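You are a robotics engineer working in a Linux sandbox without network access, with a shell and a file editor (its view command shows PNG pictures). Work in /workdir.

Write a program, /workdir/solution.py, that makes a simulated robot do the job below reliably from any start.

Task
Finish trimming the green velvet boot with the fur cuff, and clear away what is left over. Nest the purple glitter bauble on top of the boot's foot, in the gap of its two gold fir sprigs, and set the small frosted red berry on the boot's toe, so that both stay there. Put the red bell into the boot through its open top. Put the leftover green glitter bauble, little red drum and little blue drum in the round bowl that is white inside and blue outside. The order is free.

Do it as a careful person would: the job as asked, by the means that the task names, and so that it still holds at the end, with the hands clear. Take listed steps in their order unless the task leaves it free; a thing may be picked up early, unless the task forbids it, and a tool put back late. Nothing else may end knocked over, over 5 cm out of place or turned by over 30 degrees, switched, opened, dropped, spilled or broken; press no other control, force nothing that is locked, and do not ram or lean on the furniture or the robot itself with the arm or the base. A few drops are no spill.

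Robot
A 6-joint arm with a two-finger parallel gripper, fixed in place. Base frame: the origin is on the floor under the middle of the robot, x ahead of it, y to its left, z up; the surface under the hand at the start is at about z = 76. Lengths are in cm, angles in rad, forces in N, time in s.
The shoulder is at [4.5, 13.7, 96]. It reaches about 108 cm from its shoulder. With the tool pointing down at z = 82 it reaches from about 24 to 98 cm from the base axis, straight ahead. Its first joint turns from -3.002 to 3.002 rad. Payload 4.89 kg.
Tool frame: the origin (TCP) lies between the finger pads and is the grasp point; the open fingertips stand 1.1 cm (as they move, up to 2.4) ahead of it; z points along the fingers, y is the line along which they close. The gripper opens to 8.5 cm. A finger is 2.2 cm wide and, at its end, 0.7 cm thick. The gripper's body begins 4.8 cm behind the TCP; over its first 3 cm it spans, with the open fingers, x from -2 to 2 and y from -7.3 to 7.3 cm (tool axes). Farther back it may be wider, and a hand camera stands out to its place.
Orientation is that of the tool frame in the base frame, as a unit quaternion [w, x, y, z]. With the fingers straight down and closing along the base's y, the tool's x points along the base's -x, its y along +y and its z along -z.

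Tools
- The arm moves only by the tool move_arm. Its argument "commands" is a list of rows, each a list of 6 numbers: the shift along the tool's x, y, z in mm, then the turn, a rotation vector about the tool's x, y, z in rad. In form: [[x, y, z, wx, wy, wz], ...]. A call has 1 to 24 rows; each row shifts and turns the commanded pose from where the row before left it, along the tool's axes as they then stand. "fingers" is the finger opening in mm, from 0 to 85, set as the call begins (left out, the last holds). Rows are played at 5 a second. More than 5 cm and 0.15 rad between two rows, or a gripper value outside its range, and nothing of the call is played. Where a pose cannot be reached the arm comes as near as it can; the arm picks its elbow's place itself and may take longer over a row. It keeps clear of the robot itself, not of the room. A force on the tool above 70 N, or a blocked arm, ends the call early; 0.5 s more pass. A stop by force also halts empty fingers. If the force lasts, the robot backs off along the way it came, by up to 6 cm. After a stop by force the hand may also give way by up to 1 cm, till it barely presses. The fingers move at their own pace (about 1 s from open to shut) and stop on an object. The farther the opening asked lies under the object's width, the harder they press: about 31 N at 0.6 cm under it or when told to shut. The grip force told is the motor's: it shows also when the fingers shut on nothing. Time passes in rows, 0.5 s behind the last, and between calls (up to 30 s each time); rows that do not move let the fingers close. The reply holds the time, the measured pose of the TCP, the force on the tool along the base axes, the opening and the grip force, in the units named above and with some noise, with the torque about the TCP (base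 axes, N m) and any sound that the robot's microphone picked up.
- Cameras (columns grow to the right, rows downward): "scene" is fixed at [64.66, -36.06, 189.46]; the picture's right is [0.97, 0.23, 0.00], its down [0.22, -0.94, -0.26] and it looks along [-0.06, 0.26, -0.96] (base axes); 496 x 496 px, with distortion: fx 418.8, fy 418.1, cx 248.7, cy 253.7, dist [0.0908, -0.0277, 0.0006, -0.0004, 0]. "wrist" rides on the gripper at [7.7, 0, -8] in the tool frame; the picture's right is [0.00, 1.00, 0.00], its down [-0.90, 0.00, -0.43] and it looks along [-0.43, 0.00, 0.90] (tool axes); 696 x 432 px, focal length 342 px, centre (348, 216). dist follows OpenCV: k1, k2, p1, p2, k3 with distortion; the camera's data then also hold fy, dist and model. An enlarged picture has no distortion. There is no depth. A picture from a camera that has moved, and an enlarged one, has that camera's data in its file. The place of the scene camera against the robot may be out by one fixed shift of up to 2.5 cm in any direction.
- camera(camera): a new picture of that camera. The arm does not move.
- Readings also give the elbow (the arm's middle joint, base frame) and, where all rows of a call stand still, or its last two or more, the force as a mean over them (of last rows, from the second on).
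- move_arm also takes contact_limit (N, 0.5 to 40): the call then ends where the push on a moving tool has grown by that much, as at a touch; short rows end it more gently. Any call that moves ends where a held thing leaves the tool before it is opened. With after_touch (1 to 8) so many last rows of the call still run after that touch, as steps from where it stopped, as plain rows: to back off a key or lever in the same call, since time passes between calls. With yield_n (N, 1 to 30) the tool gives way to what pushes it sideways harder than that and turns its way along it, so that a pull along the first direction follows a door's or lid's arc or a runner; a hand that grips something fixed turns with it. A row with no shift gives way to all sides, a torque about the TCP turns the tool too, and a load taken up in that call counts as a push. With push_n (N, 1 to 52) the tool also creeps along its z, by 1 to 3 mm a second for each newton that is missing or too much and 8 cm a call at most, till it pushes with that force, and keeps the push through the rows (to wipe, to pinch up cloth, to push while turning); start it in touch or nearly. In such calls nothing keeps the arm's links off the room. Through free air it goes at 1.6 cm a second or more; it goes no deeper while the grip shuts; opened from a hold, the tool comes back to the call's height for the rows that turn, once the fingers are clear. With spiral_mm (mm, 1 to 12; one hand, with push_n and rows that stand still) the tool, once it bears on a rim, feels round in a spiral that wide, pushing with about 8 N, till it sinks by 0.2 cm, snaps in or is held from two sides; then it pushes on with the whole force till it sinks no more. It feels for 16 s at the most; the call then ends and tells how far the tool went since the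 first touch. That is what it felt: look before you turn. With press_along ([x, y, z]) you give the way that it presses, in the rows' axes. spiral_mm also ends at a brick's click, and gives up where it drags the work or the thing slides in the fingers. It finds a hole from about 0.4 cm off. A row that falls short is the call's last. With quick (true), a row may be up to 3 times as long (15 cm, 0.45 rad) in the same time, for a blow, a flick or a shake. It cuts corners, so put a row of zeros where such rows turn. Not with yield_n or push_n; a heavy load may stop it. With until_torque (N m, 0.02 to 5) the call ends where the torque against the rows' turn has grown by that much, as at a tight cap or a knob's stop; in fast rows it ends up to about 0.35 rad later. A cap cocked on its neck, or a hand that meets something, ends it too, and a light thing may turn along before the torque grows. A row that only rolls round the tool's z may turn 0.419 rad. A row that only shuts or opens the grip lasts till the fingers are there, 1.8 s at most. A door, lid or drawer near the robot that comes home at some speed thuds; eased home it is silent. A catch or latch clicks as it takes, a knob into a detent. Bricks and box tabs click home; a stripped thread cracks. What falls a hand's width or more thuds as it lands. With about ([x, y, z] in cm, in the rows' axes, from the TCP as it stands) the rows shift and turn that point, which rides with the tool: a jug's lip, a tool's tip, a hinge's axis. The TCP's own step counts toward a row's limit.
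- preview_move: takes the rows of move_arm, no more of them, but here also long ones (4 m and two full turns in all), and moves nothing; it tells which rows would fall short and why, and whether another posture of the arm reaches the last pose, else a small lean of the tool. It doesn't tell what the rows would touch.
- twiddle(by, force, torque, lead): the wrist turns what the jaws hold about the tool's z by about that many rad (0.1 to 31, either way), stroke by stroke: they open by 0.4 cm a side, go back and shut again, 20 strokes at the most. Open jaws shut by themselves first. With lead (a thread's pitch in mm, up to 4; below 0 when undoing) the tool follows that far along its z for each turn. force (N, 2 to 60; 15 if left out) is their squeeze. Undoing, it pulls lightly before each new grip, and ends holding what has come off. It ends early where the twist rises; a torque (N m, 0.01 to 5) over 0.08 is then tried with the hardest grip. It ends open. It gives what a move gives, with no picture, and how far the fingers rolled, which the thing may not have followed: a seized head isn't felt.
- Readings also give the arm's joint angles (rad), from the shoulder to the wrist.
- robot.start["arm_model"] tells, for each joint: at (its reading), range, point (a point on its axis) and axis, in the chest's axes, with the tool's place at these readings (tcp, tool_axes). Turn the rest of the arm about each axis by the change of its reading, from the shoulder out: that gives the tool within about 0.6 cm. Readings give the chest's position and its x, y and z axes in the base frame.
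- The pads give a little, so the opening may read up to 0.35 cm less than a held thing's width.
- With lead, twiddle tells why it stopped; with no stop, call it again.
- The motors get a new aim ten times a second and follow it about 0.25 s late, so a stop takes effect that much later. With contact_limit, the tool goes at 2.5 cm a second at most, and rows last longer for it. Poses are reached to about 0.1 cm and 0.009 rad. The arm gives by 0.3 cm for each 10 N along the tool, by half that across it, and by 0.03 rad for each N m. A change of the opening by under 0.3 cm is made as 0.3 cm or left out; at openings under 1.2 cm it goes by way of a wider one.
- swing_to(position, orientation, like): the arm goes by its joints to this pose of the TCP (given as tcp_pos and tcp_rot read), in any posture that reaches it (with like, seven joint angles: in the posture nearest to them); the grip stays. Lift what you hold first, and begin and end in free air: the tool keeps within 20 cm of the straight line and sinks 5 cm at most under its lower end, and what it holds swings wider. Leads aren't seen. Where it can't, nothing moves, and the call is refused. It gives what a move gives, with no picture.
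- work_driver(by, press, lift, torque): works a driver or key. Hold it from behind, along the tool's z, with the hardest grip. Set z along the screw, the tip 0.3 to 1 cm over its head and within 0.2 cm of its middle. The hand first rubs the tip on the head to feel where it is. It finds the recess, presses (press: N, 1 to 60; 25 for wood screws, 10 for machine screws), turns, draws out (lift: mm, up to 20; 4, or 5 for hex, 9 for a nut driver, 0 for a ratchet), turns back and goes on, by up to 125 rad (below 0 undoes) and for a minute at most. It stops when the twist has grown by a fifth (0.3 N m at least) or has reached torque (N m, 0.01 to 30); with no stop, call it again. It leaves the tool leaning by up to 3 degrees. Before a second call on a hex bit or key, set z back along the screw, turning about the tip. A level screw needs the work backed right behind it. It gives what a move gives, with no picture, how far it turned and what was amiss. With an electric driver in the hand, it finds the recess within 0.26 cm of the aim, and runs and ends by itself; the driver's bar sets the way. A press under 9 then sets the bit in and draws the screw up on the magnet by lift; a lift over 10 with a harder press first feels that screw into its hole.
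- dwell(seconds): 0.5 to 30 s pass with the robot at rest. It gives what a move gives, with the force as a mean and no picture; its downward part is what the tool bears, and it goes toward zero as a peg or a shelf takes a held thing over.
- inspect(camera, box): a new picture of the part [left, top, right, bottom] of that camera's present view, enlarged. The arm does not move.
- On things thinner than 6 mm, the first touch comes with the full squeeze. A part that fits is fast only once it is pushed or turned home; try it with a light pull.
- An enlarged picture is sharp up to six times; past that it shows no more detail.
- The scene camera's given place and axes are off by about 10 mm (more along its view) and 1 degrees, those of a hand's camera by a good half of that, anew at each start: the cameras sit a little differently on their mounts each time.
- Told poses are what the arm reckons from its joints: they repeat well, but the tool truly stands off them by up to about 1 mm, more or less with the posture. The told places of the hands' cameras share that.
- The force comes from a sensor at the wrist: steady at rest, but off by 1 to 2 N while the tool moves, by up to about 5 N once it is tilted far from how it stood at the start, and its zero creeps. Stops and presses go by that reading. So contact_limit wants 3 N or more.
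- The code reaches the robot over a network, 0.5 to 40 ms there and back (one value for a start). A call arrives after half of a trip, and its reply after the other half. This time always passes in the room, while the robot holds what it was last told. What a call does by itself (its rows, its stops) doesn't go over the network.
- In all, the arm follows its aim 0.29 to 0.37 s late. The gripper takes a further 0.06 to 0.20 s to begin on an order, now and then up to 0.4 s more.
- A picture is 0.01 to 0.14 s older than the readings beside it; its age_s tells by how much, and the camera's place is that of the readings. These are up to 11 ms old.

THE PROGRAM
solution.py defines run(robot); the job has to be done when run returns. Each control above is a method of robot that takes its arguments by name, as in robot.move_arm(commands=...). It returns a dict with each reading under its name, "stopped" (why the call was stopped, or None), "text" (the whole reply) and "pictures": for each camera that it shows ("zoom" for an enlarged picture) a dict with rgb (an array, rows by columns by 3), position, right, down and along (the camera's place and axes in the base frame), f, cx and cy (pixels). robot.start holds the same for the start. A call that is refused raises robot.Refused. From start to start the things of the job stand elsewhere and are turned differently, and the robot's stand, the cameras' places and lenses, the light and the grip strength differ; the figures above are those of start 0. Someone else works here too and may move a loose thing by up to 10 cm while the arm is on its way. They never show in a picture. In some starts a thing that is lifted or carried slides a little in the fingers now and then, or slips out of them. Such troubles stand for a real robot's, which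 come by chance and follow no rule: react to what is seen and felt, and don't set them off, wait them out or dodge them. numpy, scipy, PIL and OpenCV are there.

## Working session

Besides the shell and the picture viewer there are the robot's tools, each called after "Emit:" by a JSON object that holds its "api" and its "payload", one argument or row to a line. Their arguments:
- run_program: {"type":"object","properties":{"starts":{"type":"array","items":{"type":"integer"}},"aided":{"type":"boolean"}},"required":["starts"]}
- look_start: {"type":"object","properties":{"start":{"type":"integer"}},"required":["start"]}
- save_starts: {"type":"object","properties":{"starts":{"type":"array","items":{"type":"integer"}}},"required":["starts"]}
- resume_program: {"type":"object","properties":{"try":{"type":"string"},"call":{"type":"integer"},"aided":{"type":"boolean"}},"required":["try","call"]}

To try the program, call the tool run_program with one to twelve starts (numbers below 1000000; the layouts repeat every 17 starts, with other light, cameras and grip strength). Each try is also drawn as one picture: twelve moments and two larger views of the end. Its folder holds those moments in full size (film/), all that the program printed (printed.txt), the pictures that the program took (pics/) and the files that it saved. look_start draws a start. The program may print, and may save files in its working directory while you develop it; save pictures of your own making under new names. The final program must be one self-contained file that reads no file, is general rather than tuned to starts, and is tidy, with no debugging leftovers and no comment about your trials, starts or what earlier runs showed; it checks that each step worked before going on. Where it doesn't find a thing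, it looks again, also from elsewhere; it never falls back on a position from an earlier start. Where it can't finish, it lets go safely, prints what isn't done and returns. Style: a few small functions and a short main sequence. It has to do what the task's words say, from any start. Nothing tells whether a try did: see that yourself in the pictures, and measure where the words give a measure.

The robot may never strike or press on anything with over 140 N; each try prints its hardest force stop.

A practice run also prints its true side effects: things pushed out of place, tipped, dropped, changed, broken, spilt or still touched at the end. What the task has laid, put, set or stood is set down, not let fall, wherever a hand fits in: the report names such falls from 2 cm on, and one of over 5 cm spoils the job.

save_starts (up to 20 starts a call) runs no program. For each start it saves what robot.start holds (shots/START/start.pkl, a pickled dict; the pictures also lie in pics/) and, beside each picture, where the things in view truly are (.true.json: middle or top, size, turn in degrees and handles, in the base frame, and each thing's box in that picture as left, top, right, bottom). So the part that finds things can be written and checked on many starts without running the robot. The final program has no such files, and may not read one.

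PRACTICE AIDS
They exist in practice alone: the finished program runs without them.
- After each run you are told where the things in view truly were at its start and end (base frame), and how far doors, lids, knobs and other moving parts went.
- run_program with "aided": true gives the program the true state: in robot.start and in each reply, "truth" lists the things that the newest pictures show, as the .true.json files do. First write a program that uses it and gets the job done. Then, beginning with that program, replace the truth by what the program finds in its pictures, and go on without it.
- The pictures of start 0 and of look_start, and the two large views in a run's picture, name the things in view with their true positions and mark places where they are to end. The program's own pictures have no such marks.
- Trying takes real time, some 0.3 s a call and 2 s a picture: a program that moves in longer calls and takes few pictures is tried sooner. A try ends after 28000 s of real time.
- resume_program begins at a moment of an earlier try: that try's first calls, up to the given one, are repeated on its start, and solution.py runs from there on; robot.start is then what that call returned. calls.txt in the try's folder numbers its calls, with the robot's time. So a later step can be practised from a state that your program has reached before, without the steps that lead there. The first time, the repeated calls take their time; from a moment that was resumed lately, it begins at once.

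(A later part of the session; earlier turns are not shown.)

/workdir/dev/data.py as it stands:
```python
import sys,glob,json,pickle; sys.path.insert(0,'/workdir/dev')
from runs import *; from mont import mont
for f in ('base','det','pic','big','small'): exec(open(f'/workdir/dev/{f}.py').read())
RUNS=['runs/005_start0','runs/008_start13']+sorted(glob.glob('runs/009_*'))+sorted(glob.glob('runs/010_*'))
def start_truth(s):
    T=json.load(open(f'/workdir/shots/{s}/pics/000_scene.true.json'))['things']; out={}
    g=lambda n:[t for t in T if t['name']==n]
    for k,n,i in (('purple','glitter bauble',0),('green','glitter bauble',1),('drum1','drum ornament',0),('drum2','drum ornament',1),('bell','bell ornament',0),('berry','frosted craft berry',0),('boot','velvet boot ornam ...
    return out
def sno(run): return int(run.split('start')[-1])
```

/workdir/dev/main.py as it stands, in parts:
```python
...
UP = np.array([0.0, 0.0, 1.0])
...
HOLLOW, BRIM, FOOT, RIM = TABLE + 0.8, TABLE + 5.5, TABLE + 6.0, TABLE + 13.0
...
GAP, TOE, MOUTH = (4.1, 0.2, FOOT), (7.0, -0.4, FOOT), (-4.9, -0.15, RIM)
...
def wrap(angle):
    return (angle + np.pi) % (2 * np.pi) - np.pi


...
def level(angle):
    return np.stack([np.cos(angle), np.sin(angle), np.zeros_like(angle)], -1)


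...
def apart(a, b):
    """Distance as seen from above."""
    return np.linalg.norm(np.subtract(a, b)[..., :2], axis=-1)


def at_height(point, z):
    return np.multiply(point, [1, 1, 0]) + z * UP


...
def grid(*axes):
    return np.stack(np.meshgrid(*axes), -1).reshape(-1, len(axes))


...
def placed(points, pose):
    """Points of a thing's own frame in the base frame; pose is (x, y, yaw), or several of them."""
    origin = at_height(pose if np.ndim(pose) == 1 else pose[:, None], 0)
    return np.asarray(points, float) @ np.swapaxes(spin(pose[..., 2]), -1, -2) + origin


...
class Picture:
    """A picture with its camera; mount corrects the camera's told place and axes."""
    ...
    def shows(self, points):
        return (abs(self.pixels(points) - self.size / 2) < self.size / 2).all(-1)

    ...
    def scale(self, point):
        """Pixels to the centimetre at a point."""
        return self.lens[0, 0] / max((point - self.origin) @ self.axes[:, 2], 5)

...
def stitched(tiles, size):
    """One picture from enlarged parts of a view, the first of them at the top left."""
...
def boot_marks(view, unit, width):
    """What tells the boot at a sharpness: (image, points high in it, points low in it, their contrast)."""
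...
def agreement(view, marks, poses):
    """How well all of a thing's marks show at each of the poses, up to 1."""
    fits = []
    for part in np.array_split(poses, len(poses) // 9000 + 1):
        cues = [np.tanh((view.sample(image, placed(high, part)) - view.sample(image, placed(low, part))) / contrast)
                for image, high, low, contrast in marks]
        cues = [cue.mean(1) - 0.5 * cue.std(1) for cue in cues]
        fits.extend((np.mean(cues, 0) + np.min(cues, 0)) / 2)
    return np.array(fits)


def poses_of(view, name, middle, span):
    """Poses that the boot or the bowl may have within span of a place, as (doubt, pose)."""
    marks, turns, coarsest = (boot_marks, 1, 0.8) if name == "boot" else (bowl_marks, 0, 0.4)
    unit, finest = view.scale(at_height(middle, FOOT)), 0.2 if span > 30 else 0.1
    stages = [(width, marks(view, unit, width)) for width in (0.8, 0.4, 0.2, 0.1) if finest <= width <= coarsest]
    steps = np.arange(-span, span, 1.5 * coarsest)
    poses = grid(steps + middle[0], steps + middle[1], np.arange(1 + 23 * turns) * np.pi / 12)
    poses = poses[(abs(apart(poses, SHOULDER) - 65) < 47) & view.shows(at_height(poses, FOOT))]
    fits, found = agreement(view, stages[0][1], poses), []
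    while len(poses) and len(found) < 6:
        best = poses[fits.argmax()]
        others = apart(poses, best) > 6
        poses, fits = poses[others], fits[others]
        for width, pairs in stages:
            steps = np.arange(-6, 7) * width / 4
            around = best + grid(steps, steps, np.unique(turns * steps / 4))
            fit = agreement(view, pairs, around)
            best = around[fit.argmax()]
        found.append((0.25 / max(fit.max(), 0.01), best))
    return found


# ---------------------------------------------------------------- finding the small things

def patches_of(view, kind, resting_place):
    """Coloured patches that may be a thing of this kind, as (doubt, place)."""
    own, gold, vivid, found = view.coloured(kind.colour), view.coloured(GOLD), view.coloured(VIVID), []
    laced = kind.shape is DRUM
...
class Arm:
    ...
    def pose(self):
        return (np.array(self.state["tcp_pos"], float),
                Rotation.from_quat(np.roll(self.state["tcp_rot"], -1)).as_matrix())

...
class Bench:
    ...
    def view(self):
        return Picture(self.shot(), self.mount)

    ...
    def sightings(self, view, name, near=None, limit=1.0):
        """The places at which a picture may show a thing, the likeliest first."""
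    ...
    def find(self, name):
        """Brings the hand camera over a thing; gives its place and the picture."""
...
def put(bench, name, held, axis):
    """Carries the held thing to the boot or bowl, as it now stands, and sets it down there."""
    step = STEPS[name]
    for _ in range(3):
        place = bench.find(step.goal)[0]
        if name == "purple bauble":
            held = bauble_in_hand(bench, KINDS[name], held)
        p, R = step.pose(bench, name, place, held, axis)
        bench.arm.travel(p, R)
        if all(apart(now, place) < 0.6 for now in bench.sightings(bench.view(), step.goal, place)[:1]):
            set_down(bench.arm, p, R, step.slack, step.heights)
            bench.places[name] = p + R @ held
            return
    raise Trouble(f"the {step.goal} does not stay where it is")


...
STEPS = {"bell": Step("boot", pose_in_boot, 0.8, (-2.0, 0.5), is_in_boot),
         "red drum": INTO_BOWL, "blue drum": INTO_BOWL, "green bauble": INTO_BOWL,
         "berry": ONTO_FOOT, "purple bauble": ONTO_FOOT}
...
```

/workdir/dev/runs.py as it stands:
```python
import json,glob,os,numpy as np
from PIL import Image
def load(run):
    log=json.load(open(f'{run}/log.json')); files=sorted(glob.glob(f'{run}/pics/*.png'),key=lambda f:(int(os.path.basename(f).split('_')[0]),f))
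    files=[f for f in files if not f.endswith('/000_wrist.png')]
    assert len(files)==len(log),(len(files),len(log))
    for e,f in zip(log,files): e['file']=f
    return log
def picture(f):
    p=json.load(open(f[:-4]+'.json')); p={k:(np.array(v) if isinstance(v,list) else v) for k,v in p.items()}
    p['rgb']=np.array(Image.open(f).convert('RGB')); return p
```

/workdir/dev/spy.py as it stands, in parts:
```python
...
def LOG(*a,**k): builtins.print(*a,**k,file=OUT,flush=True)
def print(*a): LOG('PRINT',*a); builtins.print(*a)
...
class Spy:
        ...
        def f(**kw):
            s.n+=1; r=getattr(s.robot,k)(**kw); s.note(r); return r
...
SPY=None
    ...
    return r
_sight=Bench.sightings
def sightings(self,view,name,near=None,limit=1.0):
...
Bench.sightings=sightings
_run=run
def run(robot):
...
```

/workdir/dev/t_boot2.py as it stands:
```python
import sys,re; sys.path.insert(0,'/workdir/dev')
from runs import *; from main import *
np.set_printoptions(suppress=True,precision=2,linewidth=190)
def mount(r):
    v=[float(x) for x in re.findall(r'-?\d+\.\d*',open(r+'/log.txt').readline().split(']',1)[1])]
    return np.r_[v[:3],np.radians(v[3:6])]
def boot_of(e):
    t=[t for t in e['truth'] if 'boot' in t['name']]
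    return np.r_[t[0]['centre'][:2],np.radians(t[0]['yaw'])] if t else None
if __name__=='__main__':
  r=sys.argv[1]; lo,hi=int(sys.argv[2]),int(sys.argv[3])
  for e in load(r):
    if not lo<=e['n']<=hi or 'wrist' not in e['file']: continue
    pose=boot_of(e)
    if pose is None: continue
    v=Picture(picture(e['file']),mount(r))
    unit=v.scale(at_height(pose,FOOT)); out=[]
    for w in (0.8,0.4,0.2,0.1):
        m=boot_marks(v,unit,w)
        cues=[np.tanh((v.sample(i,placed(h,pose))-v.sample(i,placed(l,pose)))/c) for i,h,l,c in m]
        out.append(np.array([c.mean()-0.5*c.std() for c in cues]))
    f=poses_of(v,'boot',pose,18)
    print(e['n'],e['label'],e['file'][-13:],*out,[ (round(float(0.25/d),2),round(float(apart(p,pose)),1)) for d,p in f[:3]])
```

View /tmp/m.png

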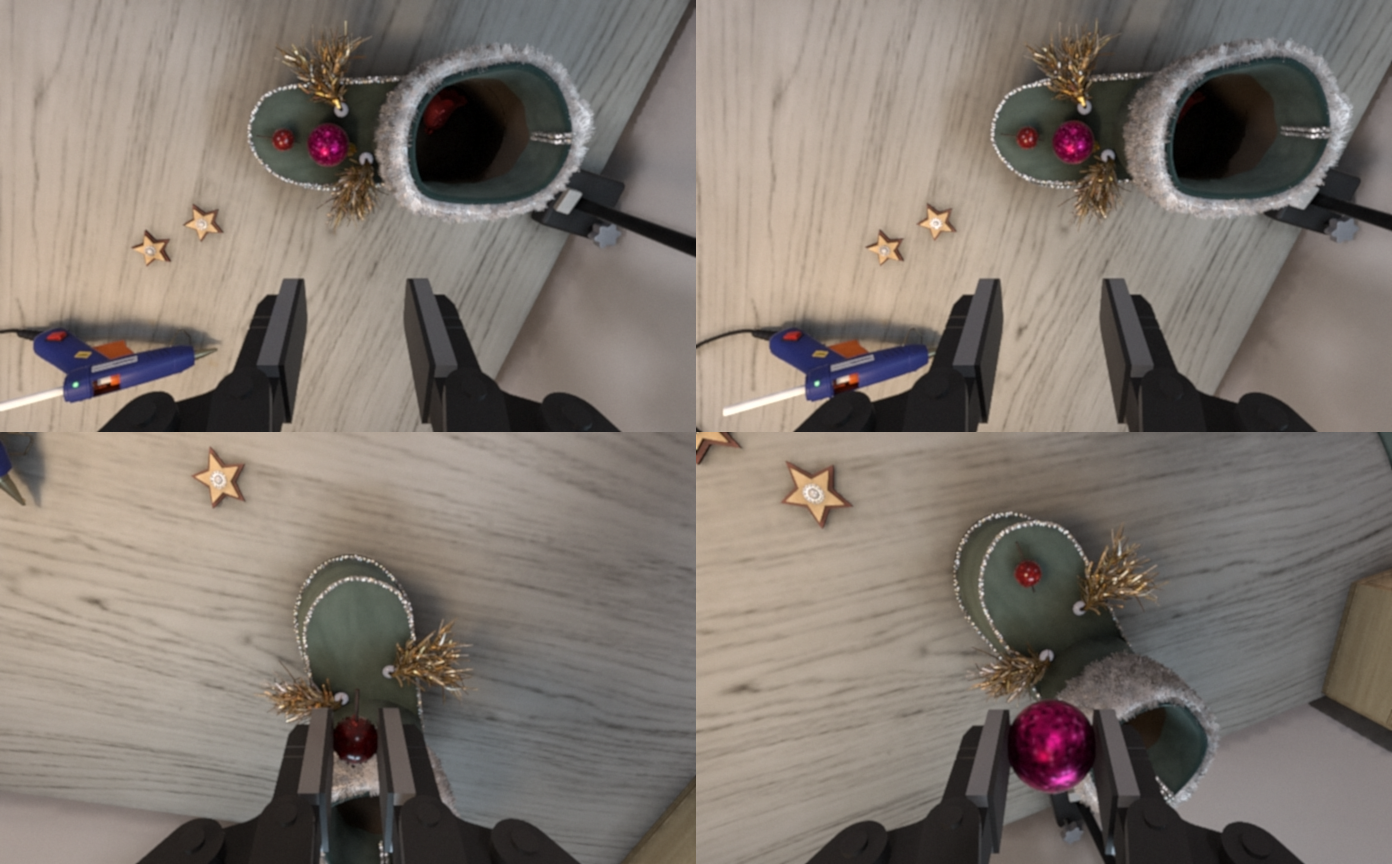

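```bash
cd /workdir && cat > dev/t_boot3.py <<'E'
import sys,glob; sys.path.insert(0,'/workdir/dev')
from t_boot2 import *
r='runs/013_start6'
e=[e for e in load(r) if e['n']==219][0]; pose=boot_of(e); v=Picture(picture(e['file']),mount(r))
m=boot_marks(v,v.scale(at_height(pose,FOOT)),0.8); st=np.arange(-18,18,1.2)
P=grid(st+pose[0],st+pose[1],np.arange(24)*np.pi/12); f=agreement(v,m,P)
for i in np.argsort(-f)[:8]: print(f[i].round(2),P[i,:2]-pose[:2],wrap(P[i,2]-pose[2]).round(2))
rng=np.random.default_rng(0)
for r in sorted(glob.glob('runs/013_*')):
    L=load(r); sets=[int(x) for x in re.findall(r'set (\d+)',open(r+'/log.txt').read())]
    for e in L:
        if e['n'] in sets and 'wrist' in e['file']:
            goal=e['label'].split()[-1]
            t=[t for t in e['truth'] if goal in t['name']][0]; pose=np.r_[t['centre'][:2],np.radians(t['yaw'])*(goal=='boot')]
            v=Picture(picture(e['file']),mount(r)); m=(boot_marks if goal=='boot' else bowl_marks)(v,v.scale(at_height(pose,FOOT)),0.2)
            off=level(rng.uniform(0,7,400))*rng.uniform(1,10,(400,1))+np.outer(rng.normal(0,0.2,400),UP)
            print(r[-7:],e['n'],goal,np.array([agreement(v,[k],pose[None])[0] for k in m]),np.array([agreement(v,[k],pose+off).max() for k in m]),end=' | ')
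    print()
E
python3 dev/t_boot3.py | sed 's/_start[0-9]* //g'
```

```text
0.31 [ 4.8 -0. ] 2.53
0.31 [4.8 1.2] 2.79
0.31 [-0. -0.] -0.09
0.29 [-2.4  3.6] -2.71
0.29 [-2.4  2.4] -2.44
0.26 [ -4.8 -10.8] -1.66
0.26 [-0.  -1.2] -0.09
0.26 [ 4.8 -0. ] 2.79
41 boot [0.54 0.06] [0.14 0.09] | 72 bowl [0.48 0.29] [0.02 0.04] | 100 bowl [0.63 0.79] [0.02 0.1 ] | 128 bowl [0.82 0.86] [0.04 0.03] | 156 boot [0.22 0.36] [0.14 0.04] | 186 boot [0.33 0.53] [0.23 0.07] | 
41 boot [0.62 0.16] [0.4  0.07] | 72 bowl [0.37 0.63] [0.03 0.01] | 100 bowl [0.69 0.87] [0.01 0.02] | 128 bowl [0.85 0.91] [0.02 0.03] | 156 boot [0.2  0.33] [0.19 0.11] | 186 boot [0.24 0.39] [0.08 0.13] | 
42 boot [0.65 0.1 ] [0.33 0.08] | 73 bowl [0.59 0.39] [0.06 0.07] | 101 bowl [0.69 0.75] [0.05 0.08] | 129 bowl [0.39 0.32] [0.02 0.05] | 159 boot [0.46 0.32] [0.26 0.04] | 188 boot [0.26 0.54] [0.24 0.08] | 
42 boot [0.46 0.18] [0.31 0.03] | 74 bowl [0.4  0.51] [ 0.08 -0.  ] | 102 bowl [0.94 0.54] [0.11 0.02] | 130 bowl [0.42 0.4 ] [0.07 0.04] | 157 boot [0.11 0.35] [0.13 0.07] | 186 boot [0.25 0.29] [0.12 0.08] | 
45 boot [0.36 0.03] [0.22 0.05] | 76 bowl [0.42 0.61] [0.03 0.02] | 104 bowl [0.74 0.84] [0.02 0.05] | 132 bowl [0.38 0.36] [0.09 0.18] | 161 boot [-0.02  0.21] [0.07 0.08] | 190 boot [0.17 0.24] [0.16 0.08] | 
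49 boot [0.63 0.2 ] [0.45 0.04] | 84 bowl [0.28 0.37] [0.04 0.01] | 116 bowl [0.54 0.57] [0.02 0.05] | 148 bowl [0.39 0.22] [0.04 0.03] | 181 boot [-0.06  0.54] [0.12 0.09] | 210 boot [0.09 0.6 ] [0.17 0.06] | 
```

```bash
cd /workdir && python3 - <<'E'
s=open('dev/main.py').read()
def rep(a,b,n=1):
    global s
    assert s.count(a)>=1,a
    s=s.replace(a,b)
rep('''    while len(poses) and len(found) < 6:
        best = poses[fits.argmax()]
        others = apart(poses, best) > 6
''','''    while len(poses) and len(found) < 12:
        best = poses[fits.argmax()]
        others = (apart(poses, best) > 4) | (abs(wrap(poses[:, 2] - best[2])) > 0.6)
''')
rep('''        found.append((0.25 / max(fit.max(), 0.01), best))
    return found
''','''        found.append((0.25 / max(fit.max(), 0.01), best))
    return found


def stands_at(view, name, pose):
    """Whether the boot or the bowl, which the hand may partly hide, still shows a mark just where it was."""
    marks = (boot_marks if name == "boot" else bowl_marks)(view, view.scale(at_height(pose, FOOT)), 0.2)
    return any(agreement(view, [mark], pose[None])[0] > 0.28 for mark in marks)
''')
rep('''    step = STEPS[name]
    for _ in range(3):
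        place = bench.find(step.goal)[0]
''','''    step, place = STEPS[name], np.full(3, np.inf)
    for _ in range(4):
        before, place = place, bench.find(step.goal)[0]
''')
rep('''        if all(apart(now, place) < 0.6 for now in bench.sightings(bench.view(), step.goal, place)[:1]):''','''        if stands_at(bench.view(), step.goal, place) or apart(place, before) < 0.5:''')
open('dev/main.py','w').write(s)
s=open('dev/spy.py').read()
a=s.index('_sight=Bench'); b=s.index('_run=run')
s=s[:a]+'''_stands=stands_at
def stands_at(v,n,p):
    r=_stands(v,n,p)
    if not r: LOG('  recheck',n,SPY.n)
    return r
'''+s[b:]
open('dev/spy.py','w').write(s)
E
cat > dev/t_boot4.py <<'E'
import sys,glob,time; sys.path.insert(0,'/workdir/dev')
from t_boot2 import *
rng=np.random.default_rng(0)
for r in sorted(glob.glob(sys.argv[1])):
    out=[]; t0=time.time()
    for e in load(r):
        if e['label']!='find boot' or 'wrist' not in e['file']: continue
        pose=boot_of(e)
        if pose is None: continue
        v=Picture(picture(e['file']),mount(r))
        if not v.shows(placed([(9,0,FOOT),(-8,0,RIM)],pose)).all(): continue
        f=poses_of(v,'boot',pose+np.r_[rng.uniform(-1,1,2),0],18)
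        good=[i for i,(d,p) in enumerate(f) if apart(p,pose)<0.5 and d<1]
        out.append(f"{good[0] if good else 'X'+str(e['n'])}/{max([0.25/d for d,p in f if apart(p,pose)>1]):.2f}")
    print(r,*out,round((time.time()-t0)/len(out),2))
E
python3 dev/t_boot4.py 'runs/013_*'
```

```text
runs/013_start0 0/0.11 0/0.10 0/0.11 0/0.12 0/0.09 0/0.11 0/0.11 0/0.11 0/0.10 0.93
runs/013_start1 0/0.14 0/0.07 0/0.04 0/0.07 0/0.03 0/0.06 0/0.08 0/0.07 0/0.09 0.81
runs/013_start2 0/0.03 0/0.03 0/0.04 0/0.07 0/0.06 0/0.05 0/0.05 0/0.08 0/0.05 0.94
runs/013_start3 0/0.09 0/0.04 0/0.04 0/0.04 0/0.05 0/0.05 0/0.05 0/0.04 0/0.07 0.83
runs/013_start5 0/0.06 0/0.04 0/0.03 0/0.04 0/0.03 0/0.04 0/0.02 1/0.06 0/0.03 0.95
runs/013_start6 1/0.02 0/0.03 2/0.04 0/0.03 0/0.03 2/0.01 6/0.02 2/0.05 4/0.04 4/0.08 X264/0.05 3/0.06 X276/0.04 1/0.05 1/0.03 3/0.05 0.95
```

```bash
cd /workdir && cat > dev/t_boot5.py <<'E'
import sys,glob,time,pickle; sys.path.insert(0,'/workdir/dev')
from t_boot2 import *
import data as D
M=pickle.load(open('dev/mounts.pkl','rb'))
cases=[]
for r in D.RUNS[::2]:
    L=load(r); t=D.start_truth(D.sno(r)%17)['boot']; pose=np.r_[t['centre'][:2],np.radians(t['yaw'])]
    for e in [e for e in L if e['label']=='look boot' and 'wrist' in e['file']][:1]: cases.append(('w',r,Picture(picture(e['file']),M[r][1]),pose))
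for r in sorted(glob.glob('runs/013_*')):
    L=load(r); t=D.start_truth(D.sno(r)%17)['boot']; pose=np.r_[t['centre'][:2],np.radians(t['yaw'])]
    cases.append(('s',r,stitched([picture(e['file']) for e in L if 'zoom' in e['file']][:9],1280),pose))
    E=[e for e in L if e['label']=='find boot' and 'wrist' in e['file'] and boot_of(e) is not None]
    E=[e for e in E if Picture(picture(e['file'])).shows(placed([(9,0,FOOT),(-8,0,RIM)],boot_of(e))).all()]
    for e in (E[::2] if r.endswith('6') else E[-1:]): cases.append(('w',r+':'+str(e['n']),Picture(picture(e['file']),mount(r)),boot_of(e)))
for r in D.RUNS[1::2]:
    L=load(r); t=D.start_truth(D.sno(r)%17)['boot']; pose=np.r_[t['centre'][:2],np.radians(t['yaw'])]
    cases.append(('s',r,stitched([picture(e['file']) for e in L if e['label']=='tile'],1280),pose))
rng=np.random.default_rng(1)
for cam,r,v,pose in cases:
    unit=v.scale(at_height(pose,FOOT)); m=boot_marks(v,unit,0.8); span=18 if cam=='w' else 50
    light=m[0][0]; fur=m[0][1]
    m.append((light,fur[::2],np.array(MOUTH)+0.3*(fur[::2]-MOUTH),0.8))
    st=np.arange(-span,span,1.2); P=grid(st+pose[0]+rng.uniform(0,1),st+pose[1]+rng.uniform(0,1),np.arange(24)*np.pi/12); P=P[v.shows(at_height(P,FOOT))]
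    C=np.array([agreement(v,[k],P) for k in m])
    near=(apart(P,pose)<(1.5 if cam=='w' else 4))&(abs(wrap(P[:,2]-pose[2]))<0.3); far=(apart(P,pose)>(4 if cam=='w' else 7))|(abs(wrap(P[:,2]-pose[2]))>0.7)
    S={'now':(C[:3].mean(0)+C[:3].min(0))/2,'mean':C[:3].mean(0),'cuff2':(2*C[0]+C[1]+C[2])/4,'four':(C.mean(0)+C.min(0))/2,'mean4':C.mean(0)}
    print(cam,r[5:],*[f"{k} {s[near].max():.2f}/{s[far].max():.2f}" for k,s in S.items()])
E
python3 dev/t_boot5.py
```

```text
s 013_start0 now 0.62/0.35 mean 0.63/0.63 cuff2 0.63/0.48 four 0.65/0.31 mean4 0.69/0.50
w 013_start0:215 now 0.53/0.45 mean 0.60/0.50 cuff2 0.63/0.55 four 0.56/0.49 mean4 0.67/0.59
s 013_start1 now 0.48/0.31 mean 0.61/0.57 cuff2 0.65/0.43 four 0.52/0.26 mean4 0.69/0.44
w 013_start1:215 now 0.41/0.28 mean 0.56/0.40 cuff2 0.60/0.38 four 0.45/0.29 mean4 0.64/0.42
s 013_start2 now 0.69/0.30 mean 0.73/0.54 cuff2 0.74/0.41 four 0.72/0.23 mean4 0.79/0.41
w 013_start2:217 now 0.62/0.34 mean 0.63/0.48 cuff2 0.63/0.40 four 0.63/0.31 mean4 0.64/0.43
s 013_start3 now 0.73/0.23 mean 0.78/0.47 cuff2 0.83/0.39 four 0.75/0.21 mean4 0.83/0.42
w 013_start3:217 now 0.60/0.30 mean 0.68/0.52 cuff2 0.72/0.40 four 0.61/0.26 mean4 0.73/0.40
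s 013_start5 now 0.63/0.30 mean 0.70/0.45 cuff2 0.74/0.52 four 0.66/0.37 mean4 0.77/0.55
w 013_start5:219 now 0.56/0.39 mean 0.61/0.51 cuff2 0.64/0.54 four 0.59/0.42 mean4 0.68/0.56
s 013_start6 now 0.43/0.28 mean 0.55/0.58 cuff2 0.56/0.45 four 0.48/0.25 mean4 0.65/0.48
w 013_start6:23 now 0.26/0.30 mean 0.44/0.39 cuff2 0.48/0.33 four 0.28/0.26 mean4 0.51/0.39
w 013_start6:45 now 0.28/0.34 mean 0.45/0.42 cuff2 0.49/0.38 four 0.32/0.33 mean4 0.56/0.42
w 013_start6:178 now 0.31/0.29 mean 0.47/0.38 cuff2 0.53/0.35 four 0.36/0.26 mean4 0.55/0.41
w 013_start6:206 now 0.25/0.34 mean 0.48/0.43 cuff2 0.54/0.37 four 0.31/0.28 mean4 0.59/0.42
w 013_start6:243 now 0.19/0.32 mean 0.43/0.34 cuff2 0.48/0.34 four 0.22/0.31 mean4 0.50/0.40
w 013_start6:264 now 0.28/0.32 mean 0.36/0.46 cuff2 0.37/0.36 four 0.30/0.33 mean4 0.41/0.39
w 013_start6:276 now 0.26/0.32 mean 0.33/0.50 cuff2 0.37/0.41 four 0.32/0.33 mean4 0.40/0.40
w 013_start6:312 now 0.25/0.30 mean 0.46/0.38 cuff2 0.55/0.37 four 0.30/0.35 mean4 0.58/0.45
s 008_start13 now 0.56/0.29 mean 0.63/0.51 cuff2 0.69/0.38 four 0.60/0.26 mean4 0.72/0.41
s 009_start2 now 0.67/0.28 mean 0.72/0.55 cuff2 0.73/0.41 four 0.70/0.24 mean4 0.78/0.42
s 009_start5 now 0.66/0.37 mean 0.72/0.45 cuff2 0.78/0.47 four 0.69/0.42 mean4 0.79/0.53
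s 009_start7 now 0.69/0.58 mean 0.71/0.72 cuff2 0.72/0.65 four 0.72/0.58 mean4 0.78/0.73
s 009_start9 now 0.55/0.29 mean 0.61/0.52 cuff2 0.64/0.47 four 0.58/0.28 mean4 0.69/0.52
s 010_start21 now 0.57/0.39 mean 0.68/0.59 cuff2 0.71/0.49 four 0.61/0.29 mean4 0.75/0.50
s 010_start28 now 0.60/0.32 mean 0.70/0.63 cuff2 0.73/0.47 four 0.64/0.28 mean4 0.77/0.49
s 010_start31 now 0.77/0.31 mean 0.80/0.53 cuff2 0.82/0.40 four 0.79/0.25 mean4 0.85/0.42
s 010_start33 now 0.62/0.40 mean 0.71/0.57 cuff2 0.74/0.45 four 0.65/0.42 mean4 0.77/0.55
s 010_start36 now 0.57/0.37 mean 0.62/0.65 cuff2 0.59/0.50 four 0.57/0.31 mean4 0.63/0.50
s 010_start39 now 0.57/0.45 mean 0.61/0.60 cuff2 0.60/0.55 four 0.61/0.51 mean4 0.70/0.64
```

```bash
cd /workdir && sed -i "s/    S={.*/    S={'must2':(C[:3].mean(0)+C[:2].min(0))\/2,'must2+4':(C.mean(0)+C[:2].min(0))\/2,'mean4':C.mean(0)}/" dev/t_boot5.py && python3 dev/t_boot5.py
```

```text
s 013_start0 must2 0.62/0.35 must2+4 0.65/0.34 mean4 0.69/0.50
w 013_start0:215 must2 0.60/0.46 must2+4 0.64/0.50 mean4 0.67/0.59
s 013_start1 must2 0.67/0.31 must2+4 0.71/0.26 mean4 0.69/0.44
w 013_start1:215 must2 0.62/0.28 must2+4 0.67/0.29 mean4 0.64/0.42
s 013_start2 must2 0.75/0.30 must2+4 0.78/0.23 mean4 0.79/0.41
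w 013_start2:217 must2 0.63/0.34 must2+4 0.64/0.31 mean4 0.64/0.43
s 013_start3 must2 0.79/0.23 must2+4 0.82/0.23 mean4 0.83/0.42
w 013_start3:217 must2 0.75/0.30 must2+4 0.77/0.30 mean4 0.73/0.40
s 013_start5 must2 0.71/0.32 must2+4 0.74/0.39 mean4 0.77/0.55
w 013_start5:219 must2 0.56/0.39 must2+4 0.59/0.42 mean4 0.68/0.56
s 013_start6 must2 0.57/0.28 must2+4 0.62/0.28 mean4 0.65/0.48
w 013_start6:23 must2 0.52/0.30 must2+4 0.56/0.26 mean4 0.51/0.39
w 013_start6:45 must2 0.53/0.34 must2+4 0.59/0.33 mean4 0.56/0.42
w 013_start6:178 must2 0.58/0.29 must2+4 0.62/0.26 mean4 0.55/0.41
w 013_start6:206 must2 0.58/0.34 must2+4 0.64/0.30 mean4 0.59/0.42
w 013_start6:243 must2 0.53/0.32 must2+4 0.56/0.31 mean4 0.50/0.40
w 013_start6:264 must2 0.39/0.32 must2+4 0.41/0.33 mean4 0.41/0.39
w 013_start6:276 must2 0.38/0.32 must2+4 0.41/0.33 mean4 0.40/0.40
w 013_start6:312 must2 0.55/0.32 must2+4 0.61/0.35 mean4 0.58/0.45
s 008_start13 must2 0.68/0.29 must2+4 0.72/0.26 mean4 0.72/0.41
s 009_start2 must2 0.74/0.28 must2+4 0.77/0.25 mean4 0.78/0.42
s 009_start5 must2 0.70/0.37 must2+4 0.74/0.42 mean4 0.79/0.53
s 009_start7 must2 0.70/0.58 must2+4 0.73/0.58 mean4 0.78/0.73
s 009_start9 must2 0.64/0.29 must2+4 0.69/0.28 mean4 0.69/0.52
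s 010_start21 must2 0.70/0.39 must2+4 0.74/0.32 mean4 0.75/0.50
s 010_start28 must2 0.73/0.32 must2+4 0.76/0.28 mean4 0.77/0.49
s 010_start31 must2 0.77/0.31 must2+4 0.79/0.26 mean4 0.85/0.42
s 010_start33 must2 0.74/0.40 must2+4 0.77/0.42 mean4 0.77/0.55
s 010_start36 must2 0.57/0.37 must2+4 0.57/0.31 mean4 0.63/0.50
s 010_start39 must2 0.59/0.46 must2+4 0.64/0.52 mean4 0.70/0.64
```

```bash
cd /workdir && python3 - <<'E'
s=open('dev/main.py').read()
s=s.replace('''    """How well all of a thing's marks show at each of the poses, up to 1."""''','''    """How well a thing's marks show at each of the poses, up to 1; the first two are a must."""''')
s=s.replace("(np.mean(cues, 0) + np.min(cues, 0)) / 2","(np.mean(cues, 0) + np.min(cues[:2], 0)) / 2")
s=s.replace("len(found) < 12","len(found) < 8")
open('dev/main.py','w').write(s)
E
cat dev/main.py dev/spy.py > solution.py; python3 dev/t_boot4.py 'runs/013_start[56]'
```

```text
runs/013_start5 0/0.06 0/0.04 0/0.02 0/0.04 0/0.05 0/0.05 0/0.02 0/0.06 0/0.03 0.62
runs/013_start6 0/0.03 0/0.03 0/0.02 0/0.03 0/0.04 0/0.04 0/0.07 0/0.04 0/0.04 0/0.08 0/0.05 0/0.06 X276/0.05 0/0.06 0/0.03 0/0.05 0.68
```

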